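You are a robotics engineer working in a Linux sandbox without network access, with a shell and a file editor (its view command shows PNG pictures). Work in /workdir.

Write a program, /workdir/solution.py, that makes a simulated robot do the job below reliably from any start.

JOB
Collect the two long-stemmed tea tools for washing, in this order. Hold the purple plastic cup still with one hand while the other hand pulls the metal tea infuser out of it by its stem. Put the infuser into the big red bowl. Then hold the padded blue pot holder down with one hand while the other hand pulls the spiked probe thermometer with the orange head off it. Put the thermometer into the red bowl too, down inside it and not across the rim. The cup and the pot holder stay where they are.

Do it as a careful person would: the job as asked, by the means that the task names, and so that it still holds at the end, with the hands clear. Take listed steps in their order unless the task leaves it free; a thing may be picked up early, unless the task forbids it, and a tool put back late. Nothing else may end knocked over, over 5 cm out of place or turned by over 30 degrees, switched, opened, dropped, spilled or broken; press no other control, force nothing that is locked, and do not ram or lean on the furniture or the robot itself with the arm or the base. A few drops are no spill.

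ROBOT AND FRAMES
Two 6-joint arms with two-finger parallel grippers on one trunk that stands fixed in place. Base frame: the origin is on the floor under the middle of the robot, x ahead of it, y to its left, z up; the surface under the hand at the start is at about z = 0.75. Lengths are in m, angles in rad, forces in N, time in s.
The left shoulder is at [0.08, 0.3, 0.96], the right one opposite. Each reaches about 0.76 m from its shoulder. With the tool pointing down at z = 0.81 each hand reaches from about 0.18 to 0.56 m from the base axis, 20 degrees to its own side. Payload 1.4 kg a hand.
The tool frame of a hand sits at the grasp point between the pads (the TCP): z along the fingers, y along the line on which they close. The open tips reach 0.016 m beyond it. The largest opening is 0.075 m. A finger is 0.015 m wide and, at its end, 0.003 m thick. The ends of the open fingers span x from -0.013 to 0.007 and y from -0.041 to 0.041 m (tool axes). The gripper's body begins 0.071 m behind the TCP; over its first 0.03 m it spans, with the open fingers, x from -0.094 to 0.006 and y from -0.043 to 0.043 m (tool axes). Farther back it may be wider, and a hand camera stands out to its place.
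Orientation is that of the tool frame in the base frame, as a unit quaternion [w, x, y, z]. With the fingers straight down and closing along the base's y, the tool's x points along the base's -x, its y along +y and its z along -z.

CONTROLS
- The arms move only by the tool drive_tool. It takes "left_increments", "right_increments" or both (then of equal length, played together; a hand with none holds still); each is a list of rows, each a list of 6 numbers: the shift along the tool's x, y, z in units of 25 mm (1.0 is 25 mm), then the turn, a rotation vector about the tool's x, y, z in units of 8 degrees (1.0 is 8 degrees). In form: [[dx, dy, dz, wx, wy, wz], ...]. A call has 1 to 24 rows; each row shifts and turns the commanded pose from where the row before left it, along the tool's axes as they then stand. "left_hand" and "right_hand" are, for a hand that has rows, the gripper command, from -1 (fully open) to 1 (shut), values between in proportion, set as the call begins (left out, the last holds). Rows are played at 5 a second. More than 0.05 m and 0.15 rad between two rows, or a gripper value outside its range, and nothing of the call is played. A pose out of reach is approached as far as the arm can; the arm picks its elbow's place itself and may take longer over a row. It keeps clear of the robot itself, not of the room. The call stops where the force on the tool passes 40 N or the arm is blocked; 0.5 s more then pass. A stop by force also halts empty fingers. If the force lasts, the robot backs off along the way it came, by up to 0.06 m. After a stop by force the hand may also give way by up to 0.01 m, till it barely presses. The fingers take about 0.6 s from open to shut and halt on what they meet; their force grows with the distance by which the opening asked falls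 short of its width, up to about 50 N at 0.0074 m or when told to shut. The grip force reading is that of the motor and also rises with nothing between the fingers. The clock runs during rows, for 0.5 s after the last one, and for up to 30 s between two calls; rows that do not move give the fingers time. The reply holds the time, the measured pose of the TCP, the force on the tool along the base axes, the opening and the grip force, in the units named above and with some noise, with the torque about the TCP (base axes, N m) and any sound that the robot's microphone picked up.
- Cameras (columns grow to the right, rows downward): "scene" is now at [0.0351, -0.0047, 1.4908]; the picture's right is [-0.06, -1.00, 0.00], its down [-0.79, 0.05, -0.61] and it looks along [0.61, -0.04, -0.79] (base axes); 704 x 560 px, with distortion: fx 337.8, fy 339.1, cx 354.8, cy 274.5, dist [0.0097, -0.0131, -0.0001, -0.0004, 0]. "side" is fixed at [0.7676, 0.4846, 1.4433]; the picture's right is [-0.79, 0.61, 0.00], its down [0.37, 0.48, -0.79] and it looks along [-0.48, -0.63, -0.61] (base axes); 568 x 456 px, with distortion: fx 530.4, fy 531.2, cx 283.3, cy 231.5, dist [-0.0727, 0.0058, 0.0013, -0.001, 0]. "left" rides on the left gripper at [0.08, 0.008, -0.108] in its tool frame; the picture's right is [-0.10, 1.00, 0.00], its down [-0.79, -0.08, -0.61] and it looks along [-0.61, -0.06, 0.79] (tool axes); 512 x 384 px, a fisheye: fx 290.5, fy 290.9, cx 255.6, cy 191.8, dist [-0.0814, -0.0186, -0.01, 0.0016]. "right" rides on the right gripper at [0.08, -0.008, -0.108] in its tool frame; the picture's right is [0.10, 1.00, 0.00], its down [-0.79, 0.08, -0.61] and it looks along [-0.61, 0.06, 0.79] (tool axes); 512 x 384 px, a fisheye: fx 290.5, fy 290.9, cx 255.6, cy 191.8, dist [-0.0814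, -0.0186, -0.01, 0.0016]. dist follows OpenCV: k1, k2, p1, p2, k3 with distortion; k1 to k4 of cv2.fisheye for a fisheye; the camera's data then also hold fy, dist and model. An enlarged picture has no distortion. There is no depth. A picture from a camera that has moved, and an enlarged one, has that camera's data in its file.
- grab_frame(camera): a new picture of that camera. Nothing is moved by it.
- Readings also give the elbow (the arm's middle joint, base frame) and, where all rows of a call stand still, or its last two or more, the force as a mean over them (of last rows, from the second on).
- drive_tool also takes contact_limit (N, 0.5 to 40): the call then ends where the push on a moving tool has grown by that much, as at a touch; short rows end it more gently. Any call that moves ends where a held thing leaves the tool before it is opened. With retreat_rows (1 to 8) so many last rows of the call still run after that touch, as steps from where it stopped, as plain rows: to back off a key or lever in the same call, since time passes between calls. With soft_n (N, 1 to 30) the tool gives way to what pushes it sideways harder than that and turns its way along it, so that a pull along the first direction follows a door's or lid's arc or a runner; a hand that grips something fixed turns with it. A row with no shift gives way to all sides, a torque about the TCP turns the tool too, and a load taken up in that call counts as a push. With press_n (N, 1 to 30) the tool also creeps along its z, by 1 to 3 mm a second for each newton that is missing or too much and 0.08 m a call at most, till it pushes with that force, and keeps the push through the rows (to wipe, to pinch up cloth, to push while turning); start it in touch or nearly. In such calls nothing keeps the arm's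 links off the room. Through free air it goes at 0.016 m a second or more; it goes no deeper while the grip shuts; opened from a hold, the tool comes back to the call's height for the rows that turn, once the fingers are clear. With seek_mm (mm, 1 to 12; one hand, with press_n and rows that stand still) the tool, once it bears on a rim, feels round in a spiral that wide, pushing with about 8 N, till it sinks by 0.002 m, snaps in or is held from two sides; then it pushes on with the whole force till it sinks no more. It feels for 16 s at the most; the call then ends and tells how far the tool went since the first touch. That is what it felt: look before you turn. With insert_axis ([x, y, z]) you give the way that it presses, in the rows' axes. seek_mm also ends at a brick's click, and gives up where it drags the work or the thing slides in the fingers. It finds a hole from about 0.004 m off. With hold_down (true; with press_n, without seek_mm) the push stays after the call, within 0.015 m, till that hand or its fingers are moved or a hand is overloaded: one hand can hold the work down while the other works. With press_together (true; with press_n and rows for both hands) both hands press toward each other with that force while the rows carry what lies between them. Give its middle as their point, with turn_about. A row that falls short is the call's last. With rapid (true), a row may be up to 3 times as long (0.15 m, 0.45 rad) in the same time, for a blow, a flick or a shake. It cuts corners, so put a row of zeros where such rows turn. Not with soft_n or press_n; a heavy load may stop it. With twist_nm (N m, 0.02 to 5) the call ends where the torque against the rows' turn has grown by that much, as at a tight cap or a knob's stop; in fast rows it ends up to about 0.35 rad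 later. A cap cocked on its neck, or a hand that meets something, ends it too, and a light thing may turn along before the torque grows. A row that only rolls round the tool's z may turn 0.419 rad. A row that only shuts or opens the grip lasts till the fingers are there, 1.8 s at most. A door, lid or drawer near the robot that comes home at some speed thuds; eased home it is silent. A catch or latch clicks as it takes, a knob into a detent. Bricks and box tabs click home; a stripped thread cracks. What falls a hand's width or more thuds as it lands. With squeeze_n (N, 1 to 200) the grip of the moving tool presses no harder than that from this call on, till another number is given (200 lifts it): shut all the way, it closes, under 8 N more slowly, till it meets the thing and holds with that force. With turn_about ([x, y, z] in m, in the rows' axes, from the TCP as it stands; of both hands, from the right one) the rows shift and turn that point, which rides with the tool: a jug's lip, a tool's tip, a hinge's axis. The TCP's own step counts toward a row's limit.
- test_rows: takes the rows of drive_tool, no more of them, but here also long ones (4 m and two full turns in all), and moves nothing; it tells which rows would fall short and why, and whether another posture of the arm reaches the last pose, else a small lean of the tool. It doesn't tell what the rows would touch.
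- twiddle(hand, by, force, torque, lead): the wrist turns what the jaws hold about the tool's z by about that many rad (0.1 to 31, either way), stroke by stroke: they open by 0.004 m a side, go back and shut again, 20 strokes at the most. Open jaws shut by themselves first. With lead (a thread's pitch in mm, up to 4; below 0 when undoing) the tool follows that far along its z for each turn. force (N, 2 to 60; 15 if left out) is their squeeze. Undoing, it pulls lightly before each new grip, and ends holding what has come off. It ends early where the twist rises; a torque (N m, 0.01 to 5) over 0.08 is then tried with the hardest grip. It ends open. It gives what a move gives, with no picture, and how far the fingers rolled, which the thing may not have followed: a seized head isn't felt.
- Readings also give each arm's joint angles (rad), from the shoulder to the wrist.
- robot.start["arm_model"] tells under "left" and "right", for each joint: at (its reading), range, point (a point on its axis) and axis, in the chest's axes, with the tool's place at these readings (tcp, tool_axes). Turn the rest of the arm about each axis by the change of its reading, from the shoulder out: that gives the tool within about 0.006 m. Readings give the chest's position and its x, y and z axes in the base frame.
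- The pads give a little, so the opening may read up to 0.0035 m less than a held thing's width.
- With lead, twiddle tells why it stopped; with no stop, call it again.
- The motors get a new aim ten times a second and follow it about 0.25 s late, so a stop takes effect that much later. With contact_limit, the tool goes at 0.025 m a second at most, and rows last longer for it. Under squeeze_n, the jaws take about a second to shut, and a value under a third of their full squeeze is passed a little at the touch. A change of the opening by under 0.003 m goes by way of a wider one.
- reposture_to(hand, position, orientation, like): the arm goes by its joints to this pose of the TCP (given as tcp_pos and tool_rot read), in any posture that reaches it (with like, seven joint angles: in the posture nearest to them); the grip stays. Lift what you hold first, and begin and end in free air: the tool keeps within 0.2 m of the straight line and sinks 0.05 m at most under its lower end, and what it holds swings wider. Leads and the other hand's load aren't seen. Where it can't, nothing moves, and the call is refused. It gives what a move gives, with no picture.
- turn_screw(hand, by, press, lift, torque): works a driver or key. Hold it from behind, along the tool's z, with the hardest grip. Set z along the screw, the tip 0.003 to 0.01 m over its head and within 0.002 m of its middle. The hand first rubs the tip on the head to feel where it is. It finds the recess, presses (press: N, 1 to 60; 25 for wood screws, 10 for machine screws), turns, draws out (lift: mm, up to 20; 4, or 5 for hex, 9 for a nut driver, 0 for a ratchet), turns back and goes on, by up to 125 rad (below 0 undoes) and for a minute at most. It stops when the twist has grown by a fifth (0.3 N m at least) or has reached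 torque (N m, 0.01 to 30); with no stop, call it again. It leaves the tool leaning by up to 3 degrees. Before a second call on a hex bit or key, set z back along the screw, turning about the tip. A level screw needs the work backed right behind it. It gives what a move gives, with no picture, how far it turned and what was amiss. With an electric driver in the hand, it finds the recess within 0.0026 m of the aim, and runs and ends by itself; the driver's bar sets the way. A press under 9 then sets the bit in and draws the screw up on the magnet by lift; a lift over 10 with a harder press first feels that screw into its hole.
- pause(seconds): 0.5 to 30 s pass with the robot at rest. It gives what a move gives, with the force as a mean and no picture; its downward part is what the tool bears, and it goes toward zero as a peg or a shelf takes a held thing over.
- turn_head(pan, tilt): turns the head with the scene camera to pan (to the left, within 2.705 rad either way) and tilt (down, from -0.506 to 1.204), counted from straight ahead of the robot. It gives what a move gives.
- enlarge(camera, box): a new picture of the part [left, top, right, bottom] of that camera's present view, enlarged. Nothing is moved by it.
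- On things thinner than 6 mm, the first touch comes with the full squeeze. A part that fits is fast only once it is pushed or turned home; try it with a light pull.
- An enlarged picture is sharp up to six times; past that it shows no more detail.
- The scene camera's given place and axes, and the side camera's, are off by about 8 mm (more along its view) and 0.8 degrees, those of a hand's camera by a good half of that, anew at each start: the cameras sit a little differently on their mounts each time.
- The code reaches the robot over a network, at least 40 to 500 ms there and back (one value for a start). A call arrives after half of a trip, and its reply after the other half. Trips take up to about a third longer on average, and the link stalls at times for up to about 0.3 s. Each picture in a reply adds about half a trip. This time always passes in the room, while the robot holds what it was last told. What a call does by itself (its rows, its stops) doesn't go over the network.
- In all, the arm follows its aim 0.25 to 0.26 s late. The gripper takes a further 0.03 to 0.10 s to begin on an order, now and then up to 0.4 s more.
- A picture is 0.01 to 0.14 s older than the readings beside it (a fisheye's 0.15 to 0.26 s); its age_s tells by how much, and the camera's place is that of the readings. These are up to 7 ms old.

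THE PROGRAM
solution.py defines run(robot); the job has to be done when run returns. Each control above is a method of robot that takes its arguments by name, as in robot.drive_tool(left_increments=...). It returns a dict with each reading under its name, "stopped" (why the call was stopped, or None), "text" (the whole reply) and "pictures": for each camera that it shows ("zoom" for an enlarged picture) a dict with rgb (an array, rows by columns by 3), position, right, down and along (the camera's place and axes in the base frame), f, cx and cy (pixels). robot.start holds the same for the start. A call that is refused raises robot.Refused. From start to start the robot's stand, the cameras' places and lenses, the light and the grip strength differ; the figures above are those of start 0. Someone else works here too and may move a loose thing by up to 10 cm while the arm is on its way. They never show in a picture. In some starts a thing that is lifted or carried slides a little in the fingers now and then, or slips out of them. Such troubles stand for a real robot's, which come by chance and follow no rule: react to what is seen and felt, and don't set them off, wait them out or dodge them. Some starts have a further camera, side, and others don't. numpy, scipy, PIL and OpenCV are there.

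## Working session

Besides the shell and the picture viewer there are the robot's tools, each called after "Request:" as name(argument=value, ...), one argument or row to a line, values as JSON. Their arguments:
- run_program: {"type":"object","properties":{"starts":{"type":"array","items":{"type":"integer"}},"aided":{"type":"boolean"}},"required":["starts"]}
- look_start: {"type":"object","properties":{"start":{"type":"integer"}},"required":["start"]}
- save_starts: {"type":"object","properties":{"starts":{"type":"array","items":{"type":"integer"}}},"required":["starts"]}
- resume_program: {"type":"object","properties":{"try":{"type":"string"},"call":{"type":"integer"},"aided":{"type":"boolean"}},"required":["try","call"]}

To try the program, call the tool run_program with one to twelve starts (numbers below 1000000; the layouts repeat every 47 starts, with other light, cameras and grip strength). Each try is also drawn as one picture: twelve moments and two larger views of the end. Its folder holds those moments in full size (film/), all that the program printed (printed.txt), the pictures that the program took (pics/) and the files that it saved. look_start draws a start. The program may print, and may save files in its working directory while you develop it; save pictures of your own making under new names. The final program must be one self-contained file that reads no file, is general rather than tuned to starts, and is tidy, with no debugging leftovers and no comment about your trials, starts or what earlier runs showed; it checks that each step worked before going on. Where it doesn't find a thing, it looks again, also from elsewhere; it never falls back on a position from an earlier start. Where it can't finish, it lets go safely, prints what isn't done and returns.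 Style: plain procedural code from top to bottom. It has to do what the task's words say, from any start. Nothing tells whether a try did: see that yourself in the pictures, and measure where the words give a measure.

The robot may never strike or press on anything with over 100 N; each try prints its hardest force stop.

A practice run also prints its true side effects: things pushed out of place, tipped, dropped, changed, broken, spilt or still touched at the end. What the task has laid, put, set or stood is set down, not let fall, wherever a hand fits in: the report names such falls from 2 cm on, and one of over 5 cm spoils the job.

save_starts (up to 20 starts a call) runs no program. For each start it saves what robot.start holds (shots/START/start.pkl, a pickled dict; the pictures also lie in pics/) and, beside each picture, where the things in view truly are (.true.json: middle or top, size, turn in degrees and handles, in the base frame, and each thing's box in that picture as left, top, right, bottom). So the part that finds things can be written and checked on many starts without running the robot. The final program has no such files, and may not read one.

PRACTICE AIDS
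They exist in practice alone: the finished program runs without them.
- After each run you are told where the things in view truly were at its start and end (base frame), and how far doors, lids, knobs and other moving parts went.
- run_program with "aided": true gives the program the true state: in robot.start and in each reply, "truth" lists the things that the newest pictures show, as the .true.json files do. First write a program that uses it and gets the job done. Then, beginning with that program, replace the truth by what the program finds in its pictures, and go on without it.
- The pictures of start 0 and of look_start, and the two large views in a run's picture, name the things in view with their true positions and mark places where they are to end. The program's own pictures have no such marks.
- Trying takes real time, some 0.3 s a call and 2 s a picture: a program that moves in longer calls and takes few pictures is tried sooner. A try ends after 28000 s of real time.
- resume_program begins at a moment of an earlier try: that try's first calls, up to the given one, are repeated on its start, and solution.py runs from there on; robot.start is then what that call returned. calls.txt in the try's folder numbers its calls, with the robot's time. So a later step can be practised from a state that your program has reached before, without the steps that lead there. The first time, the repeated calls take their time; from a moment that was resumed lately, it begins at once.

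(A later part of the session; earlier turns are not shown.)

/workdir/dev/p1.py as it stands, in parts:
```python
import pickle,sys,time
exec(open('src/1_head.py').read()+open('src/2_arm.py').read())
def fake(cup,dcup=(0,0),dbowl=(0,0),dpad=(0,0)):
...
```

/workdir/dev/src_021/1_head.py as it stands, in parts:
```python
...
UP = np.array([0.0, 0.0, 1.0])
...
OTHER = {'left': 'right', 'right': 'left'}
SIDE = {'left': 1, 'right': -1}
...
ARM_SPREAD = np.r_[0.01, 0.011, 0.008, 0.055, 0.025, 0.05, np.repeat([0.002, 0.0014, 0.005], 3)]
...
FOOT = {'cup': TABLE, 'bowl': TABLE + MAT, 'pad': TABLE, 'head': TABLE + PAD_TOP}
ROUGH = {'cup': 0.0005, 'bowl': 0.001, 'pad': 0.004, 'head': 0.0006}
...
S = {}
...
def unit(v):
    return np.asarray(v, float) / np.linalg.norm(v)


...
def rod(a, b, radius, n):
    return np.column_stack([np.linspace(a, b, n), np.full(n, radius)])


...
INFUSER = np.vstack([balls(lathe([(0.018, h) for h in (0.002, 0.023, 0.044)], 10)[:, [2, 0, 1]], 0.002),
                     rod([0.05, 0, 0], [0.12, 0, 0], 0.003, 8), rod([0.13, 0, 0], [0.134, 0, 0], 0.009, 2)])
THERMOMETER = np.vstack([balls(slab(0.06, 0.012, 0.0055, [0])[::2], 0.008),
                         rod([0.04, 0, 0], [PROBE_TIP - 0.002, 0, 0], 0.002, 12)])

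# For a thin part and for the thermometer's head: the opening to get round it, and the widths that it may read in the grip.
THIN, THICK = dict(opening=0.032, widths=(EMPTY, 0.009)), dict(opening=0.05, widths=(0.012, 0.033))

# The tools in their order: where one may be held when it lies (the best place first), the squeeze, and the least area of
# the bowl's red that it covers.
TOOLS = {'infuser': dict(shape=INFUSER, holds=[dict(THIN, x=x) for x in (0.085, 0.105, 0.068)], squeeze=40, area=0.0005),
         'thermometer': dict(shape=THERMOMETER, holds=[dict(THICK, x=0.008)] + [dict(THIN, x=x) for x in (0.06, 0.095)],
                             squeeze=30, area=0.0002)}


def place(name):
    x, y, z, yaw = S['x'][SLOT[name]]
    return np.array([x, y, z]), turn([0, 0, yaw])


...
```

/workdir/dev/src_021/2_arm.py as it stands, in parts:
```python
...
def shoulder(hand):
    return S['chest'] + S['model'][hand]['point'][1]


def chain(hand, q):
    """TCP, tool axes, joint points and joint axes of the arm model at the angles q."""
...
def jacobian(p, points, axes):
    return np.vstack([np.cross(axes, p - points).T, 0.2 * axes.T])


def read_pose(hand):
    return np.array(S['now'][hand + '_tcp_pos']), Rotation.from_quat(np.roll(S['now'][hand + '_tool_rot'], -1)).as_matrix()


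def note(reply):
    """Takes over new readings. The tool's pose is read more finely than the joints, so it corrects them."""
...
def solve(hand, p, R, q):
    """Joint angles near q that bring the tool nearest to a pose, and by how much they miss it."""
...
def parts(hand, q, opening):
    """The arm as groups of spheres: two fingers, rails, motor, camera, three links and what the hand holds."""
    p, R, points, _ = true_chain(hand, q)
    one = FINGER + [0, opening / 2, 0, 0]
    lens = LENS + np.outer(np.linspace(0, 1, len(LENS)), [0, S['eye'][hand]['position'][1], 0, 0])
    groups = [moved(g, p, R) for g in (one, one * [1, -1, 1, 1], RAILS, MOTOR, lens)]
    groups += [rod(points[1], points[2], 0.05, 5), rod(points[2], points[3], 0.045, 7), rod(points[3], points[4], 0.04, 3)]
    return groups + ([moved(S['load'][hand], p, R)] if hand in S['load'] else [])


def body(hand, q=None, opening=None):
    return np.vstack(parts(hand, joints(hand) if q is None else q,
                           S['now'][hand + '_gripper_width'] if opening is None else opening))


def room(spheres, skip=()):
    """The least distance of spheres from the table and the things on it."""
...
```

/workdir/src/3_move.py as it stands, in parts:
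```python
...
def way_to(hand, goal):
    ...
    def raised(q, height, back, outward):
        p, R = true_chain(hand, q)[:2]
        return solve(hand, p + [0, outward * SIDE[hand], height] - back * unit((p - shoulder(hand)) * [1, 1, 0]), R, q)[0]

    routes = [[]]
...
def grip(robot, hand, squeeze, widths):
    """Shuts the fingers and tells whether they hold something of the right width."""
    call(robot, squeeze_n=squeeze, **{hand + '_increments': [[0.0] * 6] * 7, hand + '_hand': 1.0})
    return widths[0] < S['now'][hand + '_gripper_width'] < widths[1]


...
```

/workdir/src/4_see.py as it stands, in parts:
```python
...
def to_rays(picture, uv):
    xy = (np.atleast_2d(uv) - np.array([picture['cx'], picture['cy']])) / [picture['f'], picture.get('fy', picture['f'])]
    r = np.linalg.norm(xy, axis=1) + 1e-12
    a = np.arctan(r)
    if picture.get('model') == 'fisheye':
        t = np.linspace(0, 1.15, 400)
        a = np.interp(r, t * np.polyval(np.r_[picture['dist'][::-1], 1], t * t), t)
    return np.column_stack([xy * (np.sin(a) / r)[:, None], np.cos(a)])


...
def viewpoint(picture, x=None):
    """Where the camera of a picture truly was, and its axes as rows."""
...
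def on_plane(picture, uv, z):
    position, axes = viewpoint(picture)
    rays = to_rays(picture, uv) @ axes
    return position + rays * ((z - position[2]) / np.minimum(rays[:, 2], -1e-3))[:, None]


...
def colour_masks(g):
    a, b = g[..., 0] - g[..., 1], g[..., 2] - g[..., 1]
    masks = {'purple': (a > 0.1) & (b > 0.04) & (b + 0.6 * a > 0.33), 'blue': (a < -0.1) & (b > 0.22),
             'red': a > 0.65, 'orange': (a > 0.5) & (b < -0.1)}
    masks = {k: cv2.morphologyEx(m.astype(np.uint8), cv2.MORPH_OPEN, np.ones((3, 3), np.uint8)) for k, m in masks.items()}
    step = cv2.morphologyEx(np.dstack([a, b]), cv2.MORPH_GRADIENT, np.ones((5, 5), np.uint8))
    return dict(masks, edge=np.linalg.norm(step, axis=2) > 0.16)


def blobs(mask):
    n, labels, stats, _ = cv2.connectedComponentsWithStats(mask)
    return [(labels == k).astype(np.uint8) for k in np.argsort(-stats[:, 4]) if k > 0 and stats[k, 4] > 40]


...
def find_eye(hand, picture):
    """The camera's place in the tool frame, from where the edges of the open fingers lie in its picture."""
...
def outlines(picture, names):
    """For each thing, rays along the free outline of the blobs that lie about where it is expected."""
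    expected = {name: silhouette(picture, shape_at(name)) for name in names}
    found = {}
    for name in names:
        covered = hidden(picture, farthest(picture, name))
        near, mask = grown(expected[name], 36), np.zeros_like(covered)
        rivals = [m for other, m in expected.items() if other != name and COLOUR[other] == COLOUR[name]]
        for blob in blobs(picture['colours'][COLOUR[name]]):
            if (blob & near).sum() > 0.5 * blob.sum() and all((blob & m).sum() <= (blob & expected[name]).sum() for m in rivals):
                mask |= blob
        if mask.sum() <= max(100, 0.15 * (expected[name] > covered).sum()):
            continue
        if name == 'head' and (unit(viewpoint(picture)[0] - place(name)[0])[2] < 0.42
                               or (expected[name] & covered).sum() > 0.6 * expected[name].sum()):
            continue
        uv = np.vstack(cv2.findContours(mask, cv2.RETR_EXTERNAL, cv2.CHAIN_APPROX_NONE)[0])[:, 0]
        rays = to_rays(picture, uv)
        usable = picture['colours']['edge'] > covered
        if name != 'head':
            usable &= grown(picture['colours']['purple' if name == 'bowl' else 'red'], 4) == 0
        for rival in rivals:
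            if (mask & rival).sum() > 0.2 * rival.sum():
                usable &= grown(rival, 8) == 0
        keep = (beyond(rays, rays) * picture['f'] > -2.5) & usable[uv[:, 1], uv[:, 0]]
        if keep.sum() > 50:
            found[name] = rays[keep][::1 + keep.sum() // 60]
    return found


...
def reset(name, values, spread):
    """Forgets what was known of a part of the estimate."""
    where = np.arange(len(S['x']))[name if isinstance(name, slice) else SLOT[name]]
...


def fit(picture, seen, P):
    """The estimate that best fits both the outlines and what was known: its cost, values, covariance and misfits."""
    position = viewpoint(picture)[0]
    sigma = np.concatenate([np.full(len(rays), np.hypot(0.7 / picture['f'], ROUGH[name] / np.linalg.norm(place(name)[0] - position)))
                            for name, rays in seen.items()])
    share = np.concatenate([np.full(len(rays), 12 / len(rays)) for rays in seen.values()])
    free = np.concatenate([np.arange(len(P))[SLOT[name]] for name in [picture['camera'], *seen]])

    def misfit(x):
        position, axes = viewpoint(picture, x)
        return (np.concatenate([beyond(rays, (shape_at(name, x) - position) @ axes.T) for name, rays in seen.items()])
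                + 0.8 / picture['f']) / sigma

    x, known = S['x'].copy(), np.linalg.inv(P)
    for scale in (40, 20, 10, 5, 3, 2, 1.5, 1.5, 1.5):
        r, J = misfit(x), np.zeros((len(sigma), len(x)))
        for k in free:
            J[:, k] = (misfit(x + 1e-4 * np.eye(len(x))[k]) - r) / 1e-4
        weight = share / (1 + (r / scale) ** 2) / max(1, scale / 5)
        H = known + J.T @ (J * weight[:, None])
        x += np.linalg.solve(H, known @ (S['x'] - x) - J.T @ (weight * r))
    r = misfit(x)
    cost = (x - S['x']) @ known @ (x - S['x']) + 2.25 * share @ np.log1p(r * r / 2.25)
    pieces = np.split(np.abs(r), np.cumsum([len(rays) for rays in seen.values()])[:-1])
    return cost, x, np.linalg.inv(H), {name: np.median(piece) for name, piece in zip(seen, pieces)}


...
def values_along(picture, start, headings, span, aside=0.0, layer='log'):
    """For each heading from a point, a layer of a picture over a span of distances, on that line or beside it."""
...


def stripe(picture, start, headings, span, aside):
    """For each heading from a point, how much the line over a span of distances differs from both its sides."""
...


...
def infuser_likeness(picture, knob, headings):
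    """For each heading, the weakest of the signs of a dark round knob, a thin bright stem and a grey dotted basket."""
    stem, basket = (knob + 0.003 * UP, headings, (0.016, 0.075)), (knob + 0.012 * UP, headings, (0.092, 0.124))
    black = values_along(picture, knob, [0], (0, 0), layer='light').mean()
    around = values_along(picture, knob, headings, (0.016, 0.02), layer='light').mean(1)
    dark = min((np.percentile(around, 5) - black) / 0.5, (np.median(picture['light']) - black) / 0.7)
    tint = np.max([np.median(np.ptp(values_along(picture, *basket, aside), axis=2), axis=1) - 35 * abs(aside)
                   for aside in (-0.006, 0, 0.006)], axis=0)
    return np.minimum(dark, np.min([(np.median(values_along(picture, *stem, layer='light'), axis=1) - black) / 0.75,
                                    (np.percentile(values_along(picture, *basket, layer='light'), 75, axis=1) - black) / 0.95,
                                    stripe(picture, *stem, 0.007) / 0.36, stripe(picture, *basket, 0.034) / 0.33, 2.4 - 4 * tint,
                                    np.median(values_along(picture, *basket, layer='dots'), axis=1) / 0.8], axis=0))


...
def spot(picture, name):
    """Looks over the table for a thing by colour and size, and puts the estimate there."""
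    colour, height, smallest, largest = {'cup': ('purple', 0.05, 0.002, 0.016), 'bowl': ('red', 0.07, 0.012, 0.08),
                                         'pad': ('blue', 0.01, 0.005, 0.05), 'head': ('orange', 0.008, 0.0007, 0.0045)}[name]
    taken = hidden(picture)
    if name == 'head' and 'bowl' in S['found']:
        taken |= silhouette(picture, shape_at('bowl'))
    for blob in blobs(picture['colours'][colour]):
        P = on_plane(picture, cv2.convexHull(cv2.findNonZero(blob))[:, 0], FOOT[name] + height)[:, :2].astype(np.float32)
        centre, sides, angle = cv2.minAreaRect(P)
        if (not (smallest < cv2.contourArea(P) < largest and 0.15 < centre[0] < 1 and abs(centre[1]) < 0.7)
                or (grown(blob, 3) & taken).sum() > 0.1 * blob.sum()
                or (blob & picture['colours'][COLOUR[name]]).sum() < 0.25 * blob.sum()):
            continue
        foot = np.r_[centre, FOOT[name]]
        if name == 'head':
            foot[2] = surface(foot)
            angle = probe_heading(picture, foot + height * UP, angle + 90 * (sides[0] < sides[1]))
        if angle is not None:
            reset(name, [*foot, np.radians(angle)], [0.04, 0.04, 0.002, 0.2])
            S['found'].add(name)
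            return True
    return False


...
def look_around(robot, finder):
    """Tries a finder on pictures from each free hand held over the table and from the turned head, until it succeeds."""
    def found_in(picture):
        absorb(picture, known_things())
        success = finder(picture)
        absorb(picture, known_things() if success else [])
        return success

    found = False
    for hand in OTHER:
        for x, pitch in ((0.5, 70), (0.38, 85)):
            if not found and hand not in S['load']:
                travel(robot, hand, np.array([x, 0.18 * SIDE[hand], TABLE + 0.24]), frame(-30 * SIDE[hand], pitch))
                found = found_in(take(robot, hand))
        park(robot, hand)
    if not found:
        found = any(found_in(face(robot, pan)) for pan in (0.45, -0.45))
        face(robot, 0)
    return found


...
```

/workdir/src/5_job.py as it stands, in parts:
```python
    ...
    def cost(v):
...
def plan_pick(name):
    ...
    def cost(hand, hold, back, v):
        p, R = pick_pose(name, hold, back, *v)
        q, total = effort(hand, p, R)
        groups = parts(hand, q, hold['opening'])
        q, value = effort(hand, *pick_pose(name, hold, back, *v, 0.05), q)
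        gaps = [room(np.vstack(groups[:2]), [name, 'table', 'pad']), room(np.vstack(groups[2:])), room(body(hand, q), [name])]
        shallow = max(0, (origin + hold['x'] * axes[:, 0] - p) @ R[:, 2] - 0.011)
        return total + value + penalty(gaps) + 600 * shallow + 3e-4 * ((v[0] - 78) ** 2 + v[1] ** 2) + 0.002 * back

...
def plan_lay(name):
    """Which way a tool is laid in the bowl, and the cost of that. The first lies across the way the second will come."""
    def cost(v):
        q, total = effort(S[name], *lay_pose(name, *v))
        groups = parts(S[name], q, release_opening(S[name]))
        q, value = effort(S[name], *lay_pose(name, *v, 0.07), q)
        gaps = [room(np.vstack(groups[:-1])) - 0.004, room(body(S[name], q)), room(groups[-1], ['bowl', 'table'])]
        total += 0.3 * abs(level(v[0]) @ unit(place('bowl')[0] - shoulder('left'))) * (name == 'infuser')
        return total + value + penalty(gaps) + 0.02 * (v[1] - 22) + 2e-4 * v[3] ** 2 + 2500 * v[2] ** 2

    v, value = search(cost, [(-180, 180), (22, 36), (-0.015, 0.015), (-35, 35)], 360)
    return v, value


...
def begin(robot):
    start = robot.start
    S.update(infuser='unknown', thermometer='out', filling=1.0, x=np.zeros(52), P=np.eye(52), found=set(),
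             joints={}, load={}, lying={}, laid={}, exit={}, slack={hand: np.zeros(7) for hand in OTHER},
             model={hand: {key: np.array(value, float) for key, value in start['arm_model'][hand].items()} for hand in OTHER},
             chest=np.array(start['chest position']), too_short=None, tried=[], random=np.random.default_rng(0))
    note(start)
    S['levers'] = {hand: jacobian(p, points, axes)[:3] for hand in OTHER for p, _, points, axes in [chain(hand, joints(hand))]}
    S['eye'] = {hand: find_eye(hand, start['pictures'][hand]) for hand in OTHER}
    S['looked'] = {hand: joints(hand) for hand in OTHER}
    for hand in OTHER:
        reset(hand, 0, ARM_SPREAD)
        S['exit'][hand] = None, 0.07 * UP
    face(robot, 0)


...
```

```bash
cd /workdir && mkdir -p dev/src_026 && cp src/* dev/src_026/ && python3 - <<'E'
def edit(p,*pairs):
    s=open(p).read()
    for a,b in pairs:
        assert s.count(a)==1,(p,a,s.count(a))
        s=s.replace(a,b)
    open(p,'w').write(s)
edit('src/1_head.py',
("# For a thin part and for the thermometer's head: the opening to get round it, and the widths that it may read in the grip.",
 "# For a thin part and for the thermometer's head: the opening to get round it, and its widths as read in the grip."),
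("""# The tools in their order: where one may be held when it lies (the best place first), the squeeze, and the least area of
# the bowl's red that it covers.
TOOLS = {'infuser': dict(shape=INFUSER, holds=[dict(THIN, x=x) for x in (0.085, 0.105, 0.068)], squeeze=40, area=0.0005),
         'thermometer': dict(shape=THERMOMETER, holds=[dict(THICK, x=0.008)] + [dict(THIN, x=x) for x in (0.06, 0.095)],
                             squeeze=30, area=0.0002)}
""","""# The tools in their order: the squeeze, the least area of the bowl's red that one covers, and where it may be held
# when it lies (the best place first).
TOOLS = {'infuser': dict(shape=INFUSER, squeeze=40, area=0.0005,
                         holds=[dict(THIN, x=x) for x in (0.085, 0.105, 0.068)]),
         'thermometer': dict(shape=THERMOMETER, squeeze=30, area=0.0002,
                             holds=[dict(THICK, x=0.008)] + [dict(THIN, x=x) for x in (0.06, 0.095)])}
"""),
("S = {}\n","S = {}  # All that is known so far; begin() lists the entries.\n"))
edit('src/2_arm.py',
("""    return np.array(S['now'][hand + '_tcp_pos']), Rotation.from_quat(np.roll(S['now'][hand + '_tool_rot'], -1)).as_matrix()
""","""    rotation = Rotation.from_quat(np.roll(S['now'][hand + '_tool_rot'], -1))
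    return np.array(S['now'][hand + '_tcp_pos']), rotation.as_matrix()
"""),
("""    groups += [rod(points[1], points[2], 0.05, 5), rod(points[2], points[3], 0.045, 7), rod(points[3], points[4], 0.04, 3)]
""","""    groups += [rod(points[k], points[k + 1], radius, n) for k, radius, n in ((1, 0.05, 5), (2, 0.045, 7), (3, 0.04, 3))]
"""))
edit('src/3_move.py',
("""        return solve(hand, p + [0, outward * SIDE[hand], height] - back * unit((p - shoulder(hand)) * [1, 1, 0]), R, q)[0]
""","""        shift = [0, outward * SIDE[hand], height] - back * unit((p - shoulder(hand)) * [1, 1, 0])
        return solve(hand, p + shift, R, q)[0]
"""))
edit('src/4_see.py',
("""    xy = (np.atleast_2d(uv) - np.array([picture['cx'], picture['cy']])) / [picture['f'], picture.get('fy', picture['f'])]
""","""    xy = (np.atleast_2d(uv) - [picture['cx'], picture['cy']]) / [picture['f'], picture.get('fy', picture['f'])]
"""),
("""    masks = {k: cv2.morphologyEx(m.astype(np.uint8), cv2.MORPH_OPEN, np.ones((3, 3), np.uint8)) for k, m in masks.items()}
""","""    masks = {colour: cv2.morphologyEx(mask.astype(np.uint8), cv2.MORPH_OPEN, np.ones((3, 3), np.uint8))
             for colour, mask in masks.items()}
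"""),
("    n, labels, stats, _ = cv2.connected","    _, labels, stats, _ = cv2.connected"),
("""            if (blob & near).sum() > 0.5 * blob.sum() and all((blob & m).sum() <= (blob & expected[name]).sum() for m in rivals):
""","""            overlap = (blob & expected[name]).sum()
            if (blob & near).sum() > 0.5 * blob.sum() and all((blob & rival).sum() <= overlap for rival in rivals):
"""),
("""    position = viewpoint(picture)[0]
    sigma = np.concatenate([np.full(len(rays), np.hypot(0.7 / picture['f'], ROUGH[name] / np.linalg.norm(place(name)[0] - position)))
""","""    distance = {name: np.linalg.norm(place(name)[0] - viewpoint(picture)[0]) for name in seen}
    sigma = np.concatenate([np.full(len(rays), np.hypot(0.7 / picture['f'], ROUGH[name] / distance[name]))
"""),
("""    dark = min((np.percentile(around, 5) - black) / 0.5, (np.median(picture['light']) - black) / 0.7)
""","""    dark = min((np.percentile(around, 5) - black) / 0.5, (np.median(picture['light']) - black) / 0.7)
"""),
("""    return np.minimum(dark, np.min([(np.median(values_along(picture, *stem, layer='light'), axis=1) - black) / 0.75,
                                    (np.percentile(values_along(picture, *basket, layer='light'), 75, axis=1) - black) / 0.95,
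                                    stripe(picture, *stem, 0.007) / 0.36, stripe(picture, *basket, 0.034) / 0.33, 2.4 - 4 * tint,
                                    np.median(values_along(picture, *basket, layer='dots'), axis=1) / 0.8], axis=0))
""","""    signs = [(np.median(values_along(picture, *stem, layer='light'), axis=1) - black) / 0.75,
             (np.percentile(values_along(picture, *basket, layer='light'), 75, axis=1) - black) / 0.95,
             stripe(picture, *stem, 0.007) / 0.36, stripe(picture, *basket, 0.034) / 0.33, 2.4 - 4 * tint,
             np.median(values_along(picture, *basket, layer='dots'), axis=1) / 0.8]
    return np.minimum(dark, np.min(signs, axis=0))
"""),
("""    colour, height, smallest, largest = {'cup': ('purple', 0.05, 0.002, 0.016), 'bowl': ('red', 0.07, 0.012, 0.08),
                                         'pad': ('blue', 0.01, 0.005, 0.05), 'head': ('orange', 0.008, 0.0007, 0.0045)}[name]
""","""    colour, height, smallest, largest = {
        'cup': ('purple', 0.05, 0.002, 0.016), 'bowl': ('red', 0.07, 0.012, 0.08),
        'pad': ('blue', 0.01, 0.005, 0.05), 'head': ('orange', 0.008, 0.0007, 0.0045)}[name]
"""),
("""        P = on_plane(picture, cv2.convexHull(cv2.findNonZero(blob))[:, 0], FOOT[name] + height)[:, :2].astype(np.float32)
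""","""        hull = cv2.convexHull(cv2.findNonZero(blob))[:, 0]
        P = on_plane(picture, hull, FOOT[name] + height)[:, :2].astype(np.float32)
"""),
("Tries a finder on pictures from each free hand held over the table and from the turned head, until it succeeds.","Tries a finder on pictures from each free hand over the table and from the turned head, until it succeeds."))
edit('src/5_job.py',
("""        gaps = [room(np.vstack(groups[:2]), [name, 'table', 'pad']), room(np.vstack(groups[2:])), room(body(hand, q), [name])]
""","""        gaps = [room(np.vstack(groups[:2]), [name, 'table', 'pad']), room(np.vstack(groups[2:])),
                room(body(hand, q), [name])]
"""),
("Which way a tool is laid in the bowl, and the cost of that. The first lies across the way the second will come.","Which way a tool is laid in the bowl, and the cost. The first lies across the way the second will come."),
("""    S.update(infuser='unknown', thermometer='out', filling=1.0, x=np.zeros(52), P=np.eye(52), found=set(),
             joints={}, load={}, lying={}, laid={}, exit={}, slack={hand: np.zeros(7) for hand in OTHER},
             model={hand: {key: np.array(value, float) for key, value in start['arm_model'][hand].items()} for hand in OTHER},
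             chest=np.array(start['chest position']), too_short=None, tried=[], random=np.random.default_rng(0))
    note(start)
    S['levers'] = {hand: jacobian(p, points, axes)[:3] for hand in OTHER for p, _, points, axes in [chain(hand, joints(hand))]}
    S['eye'] = {hand: find_eye(hand, start['pictures'][hand]) for hand in OTHER}
    S['looked'] = {hand: joints(hand) for hand in OTHER}
    for hand in OTHER:
        reset(hand, 0, ARM_SPREAD)
        S['exit'][hand] = None, 0.07 * UP
""","""    S.update(infuser='unknown', thermometer='out',  # Where a tool is: 'cup', 'out', a hand, 'bowl' or 'unknown'.
             x=np.zeros(52), P=np.eye(52), found=set(),  # The estimate, its covariance and the things that it holds.
             lying={}, load={}, laid={},  # A tool's spheres: in the base frame, in its hand, from the bowl's foot.
             filling=1.0,  # The area of the bowl that was not red before the present tool went in.
             tried=[], too_short=None,  # Where the infuser seemed to lie; a hand that did not reach into the bowl.
             exit={},  # For a hand at work, the opening and the shift by which it leaves.
             joints={}, slack={}, looked={},  # An arm's angles, the lead of its aim, its angles at its last picture.
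             model={}, levers={}, eye={}, chest=np.array(start['chest position']), random=np.random.default_rng(0))
    for hand in OTHER:
        S['model'][hand] = {key: np.array(value, float) for key, value in start['arm_model'][hand].items()}
    note(start)
    for hand in OTHER:
        p, _, points, axes = chain(hand, joints(hand))
        S['levers'][hand] = jacobian(p, points, axes)[:3]
        S['eye'][hand] = find_eye(hand, start['pictures'][hand])
        S['slack'][hand], S['looked'][hand] = np.zeros(7), joints(hand)
        S['exit'][hand] = None, 0.07 * UP
        reset(hand, 0, ARM_SPREAD)
"""))
E
awk 'length>120{print FILENAME":"FNR": "$0}' src/[0-9]*.py; python3 dev/i5.py > /tmp/i5_after2.txt 2>&1; cut -c1-5 /tmp/i5_after2.txt | sort | uniq -c; timeout 500 python3 dev/fake.py 1 2 2>&1 | tail -6 | cut -c1-250; ./build.sh
```

```text
      5 FALSE
     16 OK   
     12 hid  
   [86] scene dtcp  {'cup': [0, 0, 0], 'bowl': [0, 0, 0], 'pad': [0, 0, 0]} [(8, {'cup': 0.7, 'bowl': 0.3, 'pad': 0.1})] 1 
The infuser is in the bowl.
The thermometer is in the bowl.
cpu 33.973819156 est {'cup': [0.6588, 0.1503, 0.7511, 0.1164], 'bowl': [0.5015, -0.0488, 0.7537, 0.6711], 'pad': [0.4701, 0.1689, 0.7499, 0.0006], 'head': [0.4811, 0.2135, 0.762, 4.7134]}
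                                                                                                                                                                                                                                                          
{('right', 'body'): (0.0064, 10), ('right', 'fingers'): (0.0312, 32), ('right', 'hands'): (0.001, 17), ('right', 'bend'): (-0.0002, 10), ('left', 'body'): (0.007, 21), ('left', 'fingers'): (0.0131, 61), ('left', 'hands'): (0.0023, 15), ('left', 'bend
```

```bash
cd /workdir && cat build.sh && ls src dev runs | head -100 && wc -l src/*
```

```text
#!/bin/sh
cd /workdir
cat src/[0-9]_*.py > solution.py
[ "$1" = final ] || { cat src/debug.py; echo "FAULT = ${FAULT:-None}"; } >> solution.py
python3 -m py_compile solution.py
dev:
H.pkl
c1.py
c2.py
cases.py
col.py
collect.py
d1.py
e1.py
e2.py
e3.py
e4.py
e5.py
e6.py
e6b.py
e7.py
e8.py
ends.py
fake.py
g0.png
g1.png
g2.png
g3.png
g4.png
g5.png
h1.py
h2.py
h3.py
h4.py
h5.py
h6.py
handeye.py
i1.py
i2.py
i3.pkl
i3.py
i4.py
i5.py
i6.py
j1.py
k1.py
l1.py
leads.pkl
lib.py
lib2.py
m.png
m0.png
m1.png
m2.png
main.py
mont.py
p1.py
p2.py
p3.py
p4.py
p5.py
p6.py
pics.pkl
pics.py
pk.py
poses.pkl
q1.py
q2.py
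q3.py
q4.py
q5.py
q6.py
q7.py
q8.py
r1.py
replay.py
shape.py
show.py
slide.py
solution_015.py
src_015
src_016
src_018
src_021
src_026
st.py
sum.sh
summ.py
t1.py
t2.py
t3.py
t4.py
t5.py
t6.py
views.pkl
views2.pkl

runs:
002_start0
003_start0
004_start1
004_start5
005_start1
005_start3
006_start10
  156 src/1_head.py
  142 src/2_arm.py
  202 src/3_move.py
  490 src/4_see.py
  389 src/5_job.py
  125 src/debug.py
 1504 total
```

```bash
cd /workdir && cat src/1_head.py src/2_*.py
```

```text
"""Takes the tea infuser out of the cup and the thermometer off the pot holder, and lays both in the bowl.

The arms' readings are off by some millimetres and degrees, so every picture refines one estimate that holds
both the arms' errors and the places of the things. Hand poses are searched for against a model of the table.
"""
import cv2
import numpy as np
from scipy.optimize import lsq_linear
from scipy.spatial.distance import cdist
from scipy.spatial.transform import Rotation

UP = np.array([0.0, 0.0, 1.0])
TABLE = 0.75
MAT = 0.004
OPEN, EMPTY = 0.075, 0.0012
OTHER = {'left': 'right', 'right': 'left'}
SIDE = {'left': 1, 'right': -1}
JOINTS = [0, 1, 3, 4, 5, 6]
STIFFNESS = np.array([80, 80, 80, 10, 10, 10])
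STRETCH, STRAIGHT_ELBOW = 0.516, 0.24  # From shoulder to wrist with a straight arm, and the elbow's angle then.
LEAST_BEND = 0.6  # A straighter elbow is too near the end of the reach to be steered.

# Profiles (radius, height over the foot) and sizes of the things.
CUP = np.array([[0.0266, 0], [0.0357, 0.095]])
BOWL = np.array([[0.051, 0], [0.0675, 0.015], [0.0806, 0.03], [0.0913, 0.043], [0.097, 0.06], [0.103, 0.078],
                 [0.107, 0.096], [0.1095, 0.101]])
BOWL_INSIDE = np.array([[0, 0.007], [0.05, 0.007], [0.064, 0.017], [0.077, 0.032], [0.087, 0.045], [0.093, 0.061],
                        [0.099, 0.079], [0.104, 0.101]])
PAD_SIDE, PAD_TOP = 0.184, 0.012
PROBE_TIP = 0.154
KNOB, STEM_GRIP = 0.132, 0.104  # From the end of the infuser's basket.

# Where each unknown lies in the estimate. An arm has six joint offsets, a shift of its base and a small shift and
# turn that hold only near its last picture. A thing has x, y, the height of its foot and its turn.
SLOT = {'left': slice(0, 15), 'right': slice(15, 30), 'scene': slice(30, 36), 'cup': slice(36, 40),
        'bowl': slice(40, 44), 'pad': slice(44, 48), 'head': slice(48, 52)}
ARM_SPREAD = np.r_[0.01, 0.011, 0.008, 0.055, 0.025, 0.05, np.repeat([0.002, 0.0014, 0.005], 3)]
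ARM_DRIFT = np.repeat([0.003, 0.008, 0.0015, 0, 0], 3)
SCENE_SPREAD = np.array([0.008, 0.008, 0.01, 0.015, 0.015, 0.015])
FOOT = {'cup': TABLE, 'bowl': TABLE + MAT, 'pad': TABLE, 'head': TABLE + PAD_TOP}
ROUGH = {'cup': 0.0005, 'bowl': 0.001, 'pad': 0.004, 'head': 0.0006}
COLOUR = {'cup': 'purple', 'bowl': 'red', 'pad': 'blue', 'head': 'red'}

S = {}  # All that is known so far; begin() lists the entries.


class Trouble(Exception):
    """A step that did not work."""


# ---------------------------------------------------------------- geometry

def unit(v):
    return np.asarray(v, float) / np.linalg.norm(v)


def turn(vector):
    return cv2.Rodrigues(np.asarray(vector, float))[0]


def turn_vector(matrix):
    return Rotation.from_matrix(matrix).as_rotvec()


def level(heading):
    return np.array([np.cos(np.radians(heading)), np.sin(np.radians(heading)), 0.0])


def heading_of(v):
    return np.degrees(np.arctan2(v[1], v[0]))


def frame(heading, pitch, roll=0.0):
    """Tool axes that point along a heading and down by a pitch (degrees). Unrolled, the camera is underneath."""
    z = level(heading) * np.cos(np.radians(pitch)) - UP * np.sin(np.radians(pitch))
    y = level(heading + 90)
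    return np.column_stack([np.cross(y, z), y, z]) @ turn([0, 0, np.radians(roll)])


def lathe(profile, n=48):
    a = np.arange(n) * 2 * np.pi / n
    return np.vstack([np.column_stack([r * np.cos(a), r * np.sin(a), np.full(n, z)]) for r, z in profile])


def slab(length, width, corner, heights):
    a = (np.arange(32) + 0.5) * np.pi / 16
    x = np.sign(np.cos(a)) * (length / 2 - corner) + corner * np.cos(a)
    y = np.sign(np.sin(a)) * (width / 2 - corner) + corner * np.sin(a)
    return np.vstack([np.column_stack([x, y, np.full(32, z)]) for z in heights])


def rod(a, b, radius, n):
    return np.column_stack([np.linspace(a, b, n), np.full(n, radius)])


def balls(points, radius):
    return np.column_stack([points, np.full(len(points), radius)])


def moved(spheres, p, R):
    return np.column_stack([spheres[:, :3] @ R.T + p, spheres[:, 3]])


def own_frame(spheres, shape):
    """Origin and axes of a shape, given its spheres somewhere else."""
    a, b = shape[:, :3] - shape[:, :3].mean(0), spheres[:, :3] - spheres[:, :3].mean(0)
    R = Rotation.align_vectors(b, a)[0].as_matrix()
    return spheres[:, :3].mean(0) - R @ shape[:, :3].mean(0), R


def lowest(spheres):
    return (spheres[:, 2] - spheres[:, 3]).min()


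def gap(a, b):
    return (cdist(a[:, :3], b[:, :3]) - a[:, 3:] - b[:, 3]).min()


def from_profile(points, foot, profile):
    """Distance of points from the wall of a round thing."""
    q = np.column_stack([np.hypot(*(points[:, :2] - foot[:2]).T), points[:, 2] - foot[2]])[:, None] - profile[:-1]
    edge = np.diff(profile, axis=0)
    t = np.clip((q * edge).sum(2) / (edge * edge).sum(1), 0, 1)
    return np.linalg.norm(q - t[..., None] * edge, axis=2).min(1)


SHAPE = {'cup': lathe(CUP), 'bowl': lathe(BOWL), 'pad': slab(PAD_SIDE, PAD_SIDE, 0.034, [0.005, 0.009]),
         'head': np.vstack([slab(0.0756, 0.0274, 0.0128, [0.004, 0.0123]), slab(0.068, 0.02, 0.009, [0.0005, 0.0165])])}

# Both tools as spheres, lying along x: the infuser from its basket's end, the thermometer from its head's middle.
INFUSER = np.vstack([balls(lathe([(0.018, h) for h in (0.002, 0.023, 0.044)], 10)[:, [2, 0, 1]], 0.002),
                     rod([0.05, 0, 0], [0.12, 0, 0], 0.003, 8), rod([0.13, 0, 0], [0.134, 0, 0], 0.009, 2)])
THERMOMETER = np.vstack([balls(slab(0.06, 0.012, 0.0055, [0])[::2], 0.008),
                         rod([0.04, 0, 0], [PROBE_TIP - 0.002, 0, 0], 0.002, 12)])

# For a thin part and for the thermometer's head: the opening to get round it, and its widths as read in the grip.
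THIN, THICK = dict(opening=0.032, widths=(EMPTY, 0.009)), dict(opening=0.05, widths=(0.012, 0.033))

# The tools in their order: the squeeze, the least area of the bowl's red that one covers, and where it may be held
# when it lies (the best place first).
TOOLS = {'infuser': dict(shape=INFUSER, squeeze=40, area=0.0005,
                         holds=[dict(THIN, x=x) for x in (0.085, 0.105, 0.068)]),
         'thermometer': dict(shape=THERMOMETER, squeeze=30, area=0.0002,
                             holds=[dict(THICK, x=0.008)] + [dict(THIN, x=x) for x in (0.06, 0.095)])}


def place(name):
    x, y, z, yaw = S['x'][SLOT[name]]
    return np.array([x, y, z]), turn([0, 0, yaw])


def surface(point):
    """The height of what lies under a point: the pot holder, or else the table with or without a mat."""
    foot, R = place('pad')
    return TABLE + (PAD_TOP if np.abs((point - foot) @ R)[:2].max() < PAD_SIDE / 2 else MAT / 2)


# ---------------------------------------------------------------- the arms and the room they need

def joints(hand):
    return S['joints'][hand].copy()


def shoulder(hand):
    return S['chest'] + S['model'][hand]['point'][1]


def chain(hand, q):
    """TCP, tool axes, joint points and joint axes of the arm model at the angles q."""
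    model = S['model'][hand]
    R, t, points, axes = np.eye(3), S['chest'], [], []
    for k in JOINTS:
        points.append(R @ model['point'][k] + t)
        axes.append(R @ model['axis'][k])
        R = R @ turn(model['axis'][k] * (q[k] - model['at'][k]))
        t = points[-1] - R @ model['point'][k]
    return R @ model['tcp'] + t, R @ model['tool_axes'].T, np.array(points), np.array(axes)


def jacobian(p, points, axes):
    return np.vstack([np.cross(axes, p - points).T, 0.2 * axes.T])


def read_pose(hand):
    rotation = Rotation.from_quat(np.roll(S['now'][hand + '_tool_rot'], -1))
    return np.array(S['now'][hand + '_tcp_pos']), rotation.as_matrix()


def note(reply):
    """Takes over new readings. The tool's pose is read more finely than the joints, so it corrects them."""
    S['now'] = reply
    for hand in OTHER:
        q, (p, R) = np.array(reply[hand + '_joint angles'], float), read_pose(hand)
        at, axes_now, points, axes = chain(hand, q)
        J, error = jacobian(at, points, axes), np.r_[p - at, 0.2 * turn_vector(R @ axes_now.T)]
        S['joints'][hand] = q + np.insert(np.linalg.solve(J.T @ J + 1e-3 * np.eye(6), J.T @ error), 2, 0)


def base_shift(hand, error):
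    """The readings are calibrated at the start pose: there, this shift makes up for the joints' offsets."""
    return error[6:9] - S['levers'][hand] @ error[:6]


def true_chain(hand, q, x=None):
    error = (S['x'] if x is None else x)[SLOT[hand]]
    p, R, points, axes = chain(hand, q + np.insert(error[:6], 2, 0))
    shift = base_shift(hand, error) + error[9:12]
    return p + shift, turn(error[12:]) @ R, points + shift, axes


def pose(hand):
    return true_chain(hand, joints(hand))[:2]


def limits(hand, points):
    """The joints' usable ranges. The elbow must stay bent, truly and as read, and by about the same angle."""
    low, high = S['model'][hand]['range'].T + np.array([[0.06], [-0.06]])
    farther = base_shift(hand, S['x'][SLOT[hand]]) @ unit(points[3] - points[1])
    read = np.linspace(LEAST_BEND, 1.6, 400)
    true = STRAIGHT_ELBOW + 2 * np.arccos(np.minimum(1, np.cos((read - STRAIGHT_ELBOW) / 2) + farther / STRETCH))
    low[[3, 5]] = read[np.argmax((true > LEAST_BEND) & (np.abs(true - read) < 0.33))], 0.25
    high[[4, 5]] = 1.25, 2.9
    return low, high


def solve(hand, p, R, q):
    """Joint angles near q that bring the tool nearest to a pose, and by how much they miss it."""
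    step = np.zeros(6)
    for _ in range(20):
        q = q + np.insert(step * min(1, 0.5 / (np.abs(step).max() + 1e-9)), 2, 0)
        at, axes_now, points, axes = true_chain(hand, q)
        low, high = limits(hand, points)
        error = np.r_[p - at, 0.2 * cv2.Rodrigues(R @ axes_now.T)[0][:, 0]]
        damped = np.vstack([jacobian(at, points, axes), (0.003 + 0.3 * np.linalg.norm(error)) * np.eye(6)])
        step = lsq_linear(damped, np.r_[error, np.zeros(6)], ((low - q)[JOINTS], (high - q)[JOINTS]), 'bvls').x
        if np.abs(step).max() < 5e-4:
            break
    return q, np.linalg.norm(error)


def strain(hand, q):
    """Grows towards 1 for each joint that nears the end of its range."""
    low, high = limits(hand, true_chain(hand, q)[2])
    return np.exp(-np.minimum(q - low, high - q)[JOINTS] / 0.08).sum()


def finger():
    points = []
    for z in np.linspace(0.0145, -0.067, 10):
        edge, thick = np.interp(z, [-0.058, 0.016], [-0.094, -0.011]), np.interp(z, [-0.058, 0.016], [0.025, 0.003])
        for x in np.linspace(edge + 0.0015, 0.0075, 2 + int((0.009 - edge) / 0.012)):
            points += [[x, y, z] for y in ([0.0015, thick - 0.0015] if thick > 0.005 else [thick / 2])]
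    return balls(np.array(points), 0.002)


FINGER = finger()
RAILS = balls(np.array([[x, y, z] for x in np.linspace(-0.089, 0.003, 9) for y in np.linspace(-0.04, 0.04, 8)
                        for z in (-0.071, -0.087) if z > -0.08 or abs(y) > 0.039 or abs(x + 0.043) > 0.045]), 0.006)
MOTOR = rod([-0.044, 0, -0.11], [-0.044, 0, -0.19], 0.035, 4)
LENS = np.vstack([rod([-0.01, 0, -0.118], [0.075, 0, -0.118], 0.008, 9), [[0.086, 0, -0.116, 0.016]]])


def parts(hand, q, opening):
    """The arm as groups of spheres: two fingers, rails, motor, camera, three links and what the hand holds."""
    p, R, points, _ = true_chain(hand, q)
    one = FINGER + [0, opening / 2, 0, 0]
    lens = LENS + np.outer(np.linspace(0, 1, len(LENS)), [0, S['eye'][hand]['position'][1], 0, 0])
    groups = [moved(g, p, R) for g in (one, one * [1, -1, 1, 1], RAILS, MOTOR, lens)]
    groups += [rod(points[k], points[k + 1], radius, n) for k, radius, n in ((1, 0.05, 5), (2, 0.045, 7), (3, 0.04, 3))]
    return groups + ([moved(S['load'][hand], p, R)] if hand in S['load'] else [])


def body(hand, q=None, opening=None):
    return np.vstack(parts(hand, joints(hand) if q is None else q,
                           S['now'][hand + '_gripper_width'] if opening is None else opening))


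def room(spheres, skip=()):
    """The least distance of spheres from the table and the things on it."""
    spheres = spheres[spheres[:, 2] - spheres[:, 3] < TABLE + 0.19]
    if not len(spheres):
        return 0.04
    P, away = spheres[:, :3], [np.full(len(spheres), 0.08)]
    if 'table' not in skip:
        away.append(P[:, 2] - TABLE - MAT)
    if 'bowl' not in skip:
        foot = place('bowl')[0]
        away.append(from_profile(P, foot, np.vstack([[0, 0.004], BOWL[1:]]) - [0.002, 0]) - 0.003)
    if 'cup' not in skip:
        foot = place('cup')[0]
        away.append(from_profile(P, foot, CUP))
    if 'pad' not in skip:
        foot, R = place('pad')
        out = np.abs((P - foot) @ R) - [PAD_SIDE / 2, PAD_SIDE / 2, PAD_TOP]
        away.append(np.linalg.norm(np.maximum(out, 0), axis=1) + np.minimum(out.max(1), 0))
    least = (np.min(away, 0) - spheres[:, 3]).min()
    return min([least, 0.04] + [gap(spheres, s) for name, s in S['lying'].items() if name not in skip])
```

```bash
cd /workdir && cat src/3_*.py
```

```text
# ---------------------------------------------------------------- moving

def call(robot, **arguments):
    note(robot.drive_tool(**arguments))
    return not S['now']['stopped'] and 'out of reach' not in S['now']['text']


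def friction_band(hand, q):
    """How far each joint's aim must lead before the joint follows."""
    points = chain(hand, q)[2]
    return np.array([0.0035, 0.025 * np.linalg.norm((points[4] - points[1])[:2]), 0, 0.006, 0.006, 0.004, 0.003])


def between(hand, route, step):
    """Joint angles along a route, at most a step of the tool apart."""
    path = []
    for a, b in zip(route, route[1:]):
        (p, R), (p2, R2) = chain(hand, a)[:2], chain(hand, b)[:2]
        span = max(np.linalg.norm(p2 - p), np.linalg.norm(turn_vector(R.T @ R2)) / 4, np.abs(b - a).max() / 8, 1e-6)
        path += list(np.linspace(a, b, int(np.ceil(span / step)) + 1)[1:])
    return path


def feel_load(hand):
    """Judges from the opening whether a tool is still held, and whether the infuser has slid down to its knob."""
    width = S['now'][hand + '_gripper_width']
    if width < EMPTY:
        raise Trouble('the %s hand has lost its load' % hand)
    if S['infuser'] == hand and width > THIN['widths'][1]:
        origin, axes = own_frame(S['load'][hand], INFUSER)
        S['load'][hand] = moved(S['load'][hand], -(origin @ axes[:, 0] + KNOB + 0.006) * axes[:, 0], np.eye(3))


def drive(robot, hand, route, step=0.025, free=True):
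    """Plays a route of joint angles, leading each joint by its friction; returns how far off the tool ends.

    What the joints then lack is sag in free air, which later moves keep making up for; else it is a push to undo.
    """
    q, slack = joints(hand), S['slack'][hand]
    p, R = chain(hand, q + slack)[:2]
    rows = []
    for goal in between(hand, [q] + route, step):
        band = friction_band(hand, goal)
        q, slack = goal, np.clip(slack + 12 * (goal - q), -band, band)
        p2, R2 = chain(hand, q + slack)[:2]
        w = turn_vector(R.T @ R2)
        n = 1 + int(max(np.linalg.norm(p2 - p) / (1.8 * step), np.linalg.norm(w) / 0.14))
        for _ in range(n):
            rows.append((np.r_[R.T @ (p2 - p) / 0.025, w / np.radians(8)] / n).tolist())
            R = R @ turn(w / n)
        p = p2
    rows += [[0.0] * 6] * 2
    for i in range(0, len(rows), 24):
        if not call(robot, **{hand + '_increments': rows[i:i + 24]}):
            S['slack'].update({arm: np.zeros(7) for arm in (OTHER if S['now']['stopped'] else [hand])})
            raise Trouble('the %s arm was stopped: %s' % (hand, S['now']['stopped'] or 'out of reach'))
    S['slack'][hand] = slack if free else q + slack - joints(hand)
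    if hand in S['load']:
        feel_load(hand)
    return np.linalg.norm(chain(hand, q)[0] - chain(hand, joints(hand))[0])


def line(hand, p, R):
    """Postures along a straight line from where the tool is to a pose."""
    p0, R0 = pose(hand)
    w, route = turn_vector(R0.T @ R), [joints(hand)]
    for t in np.linspace(0, 1, 2 + int(np.linalg.norm(p - p0) / 0.02))[1:]:
        route.append(solve(hand, p0 + t * (p - p0), R0 @ turn(t * w), route[-1])[0])
    return route[1:]


def straight(robot, hand, p, R, within=0.012, step=0.007):
    """Moves the tool along a line through free air and corrects until it is that near."""
    for _ in range(4):
        route = line(hand, p, R)
        if np.linalg.norm(true_chain(hand, route[-1])[0] - p) > within + 0.006:
            raise Trouble('the %s hand cannot reach that far' % hand)
        miss = drive(robot, hand, route, step)
        if not within < miss < 0.03:
            break
    if miss > within + 0.004:
        raise Trouble('the %s hand did not get where it was sent' % hand)


def posture(hand, p, R):
    return solve(hand, p, R, S['model'][hand]['at'])


def park_posture(hand):
    return posture(hand, np.array([0.34, 0.37 * SIDE[hand], TABLE + 0.25]), frame(0, 75))[0]


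def way_to(hand, goal):
    """The shortest of some routes to a posture that keeps clear of the things and the other arm, and its margin."""
    start, other = joints(hand), body(OTHER[hand])

    def free(q):
        spheres = body(hand, q)
        return min(room(spheres), gap(spheres, other))

    def raised(q, height, back, outward):
        p, R = true_chain(hand, q)[:2]
        shift = [0, outward * SIDE[hand], height] - back * unit((p - shoulder(hand)) * [1, 1, 0])
        return solve(hand, p + shift, R, q)[0]

    routes = [[]]
    for detour in ((0.05, 0, 0), (0.1, 0, 0), (0.06, 0.06, 0), (0.03, 0.04, 0.06), (0.02, 0.1, 0), (0.15, 0.05, 0)):
        a, b = raised(start, *detour), raised(goal, *detour)
        routes += [[a], [b], [a, b]]
    routes.append([a, park_posture(hand), b])
    ends, best = min(free(start), free(goal)), (-1, [])
    for via in routes:
        path = between(hand, [start] + via + [goal], 0.02)
        margins = [free(q) - min(0.025, ends - 0.004 + 0.004 * min(i, len(path) - 1 - i)) for i, q in enumerate(path)]
        if min(margins) > best[0]:
            best = min(margins), via
        if best[0] >= 0:
            break
    return best[1] + [goal], best[0]


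def travel(robot, hand, p, R):
    if drive(robot, hand, way_to(hand, posture(hand, p, R)[0])[0]) > 0.045:
        raise Trouble('the %s arm was held up' % hand)


def back_out(robot, hand):
    """If the hand is at work on something, it lets go and leaves by the way noted for that."""
    if hand in S['exit']:
        opening, shift = S['exit'].pop(hand)
        if opening:
            open_to(robot, hand, opening)
        p, R = pose(hand)
        drive(robot, hand, line(hand, p + shift, R), 0.008)


def park(robot, hand):
    back_out(robot, hand)
    if np.abs(joints(hand) - park_posture(hand)).max() > 0.1:
        drive(robot, hand, way_to(hand, park_posture(hand))[0])


def park_both(robot):
    """The hand with the freer way goes first; if it is held up all the same, it waits for the other one."""
    first, second = sorted(OTHER, key=lambda hand: -way_to(hand, park_posture(hand))[1])
    try:
        park(robot, first)
    except Trouble as trouble:
        print('Trouble:', trouble)
    park(robot, second)
    park(robot, first)


def open_to(robot, hand, opening):
    call(robot, **{hand + '_increments': [[0.0] * 6] * 3, hand + '_hand': float(1 - 2 * opening / OPEN)})


def grip(robot, hand, squeeze, widths):
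    """Shuts the fingers and tells whether they hold something of the right width."""
    call(robot, squeeze_n=squeeze, **{hand + '_increments': [[0.0] * 6] * 7, hand + '_hand': 1.0})
    return widths[0] < S['now'][hand + '_gripper_width'] < widths[1]


def lower(robot, hand, pose_at):
    """Comes down in small steps until the hand no longer follows, and eases off; pose_at maps a height to a pose."""
    lagged = False
    for up in np.arange(0.022, -0.03, -0.006):
        p, R = pose_at(up)
        before = pose(hand)[0][2]
        drive(robot, hand, line(hand, p, R), 0.004, free=False)
        now = pose(hand)[0][2]
        if now - p[2] > 0.005 and (up < 0.006 or (lagged and before - now < 0.003)):
            break
        lagged = now - p[2] > 0.004
    drive(robot, hand, [joints(hand)], free=False)


def search(cost, bounds, tries=300, near=None):
    """The cheapest point found in a box: spread samples first, then ever smaller steps from the best."""
    rng, (low, high) = S['random'], np.array(bounds, float).T
    samples = rng.uniform(low, high, (tries // 3, len(low))) if near is None else [near]
    least, best = min(((cost(v), v) for v in samples), key=lambda pair: pair[0])
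    for spread in np.geomspace(0.25 if near is None else 0.08, 0.02, tries):
        v = np.clip(best + spread * (high - low) * rng.normal(size=len(low)) * (rng.random(len(low)) < 0.5), low, high)
        value = cost(v)
        if value < least:
            least, best = value, v
    return best, least


def effort(hand, p, R, q=None, leeway=0.0):
    """The posture for a pose, and a cost that grows as the pose nears or leaves the arm's reach."""
    q, miss = solve(hand, p, R, S['model'][hand]['at'] if q is None else q)
    return q, 150 * max(0, miss - leeway) + 0.3 * strain(hand, q)


def penalty(gaps):
    """Grows as gaps shrink; one gap of nothing costs 1."""
    gaps = np.array(gaps)
    return np.sum(np.exp(-np.maximum(gaps, 0) / 0.006) - np.minimum(gaps, 0) / 0.006)
```

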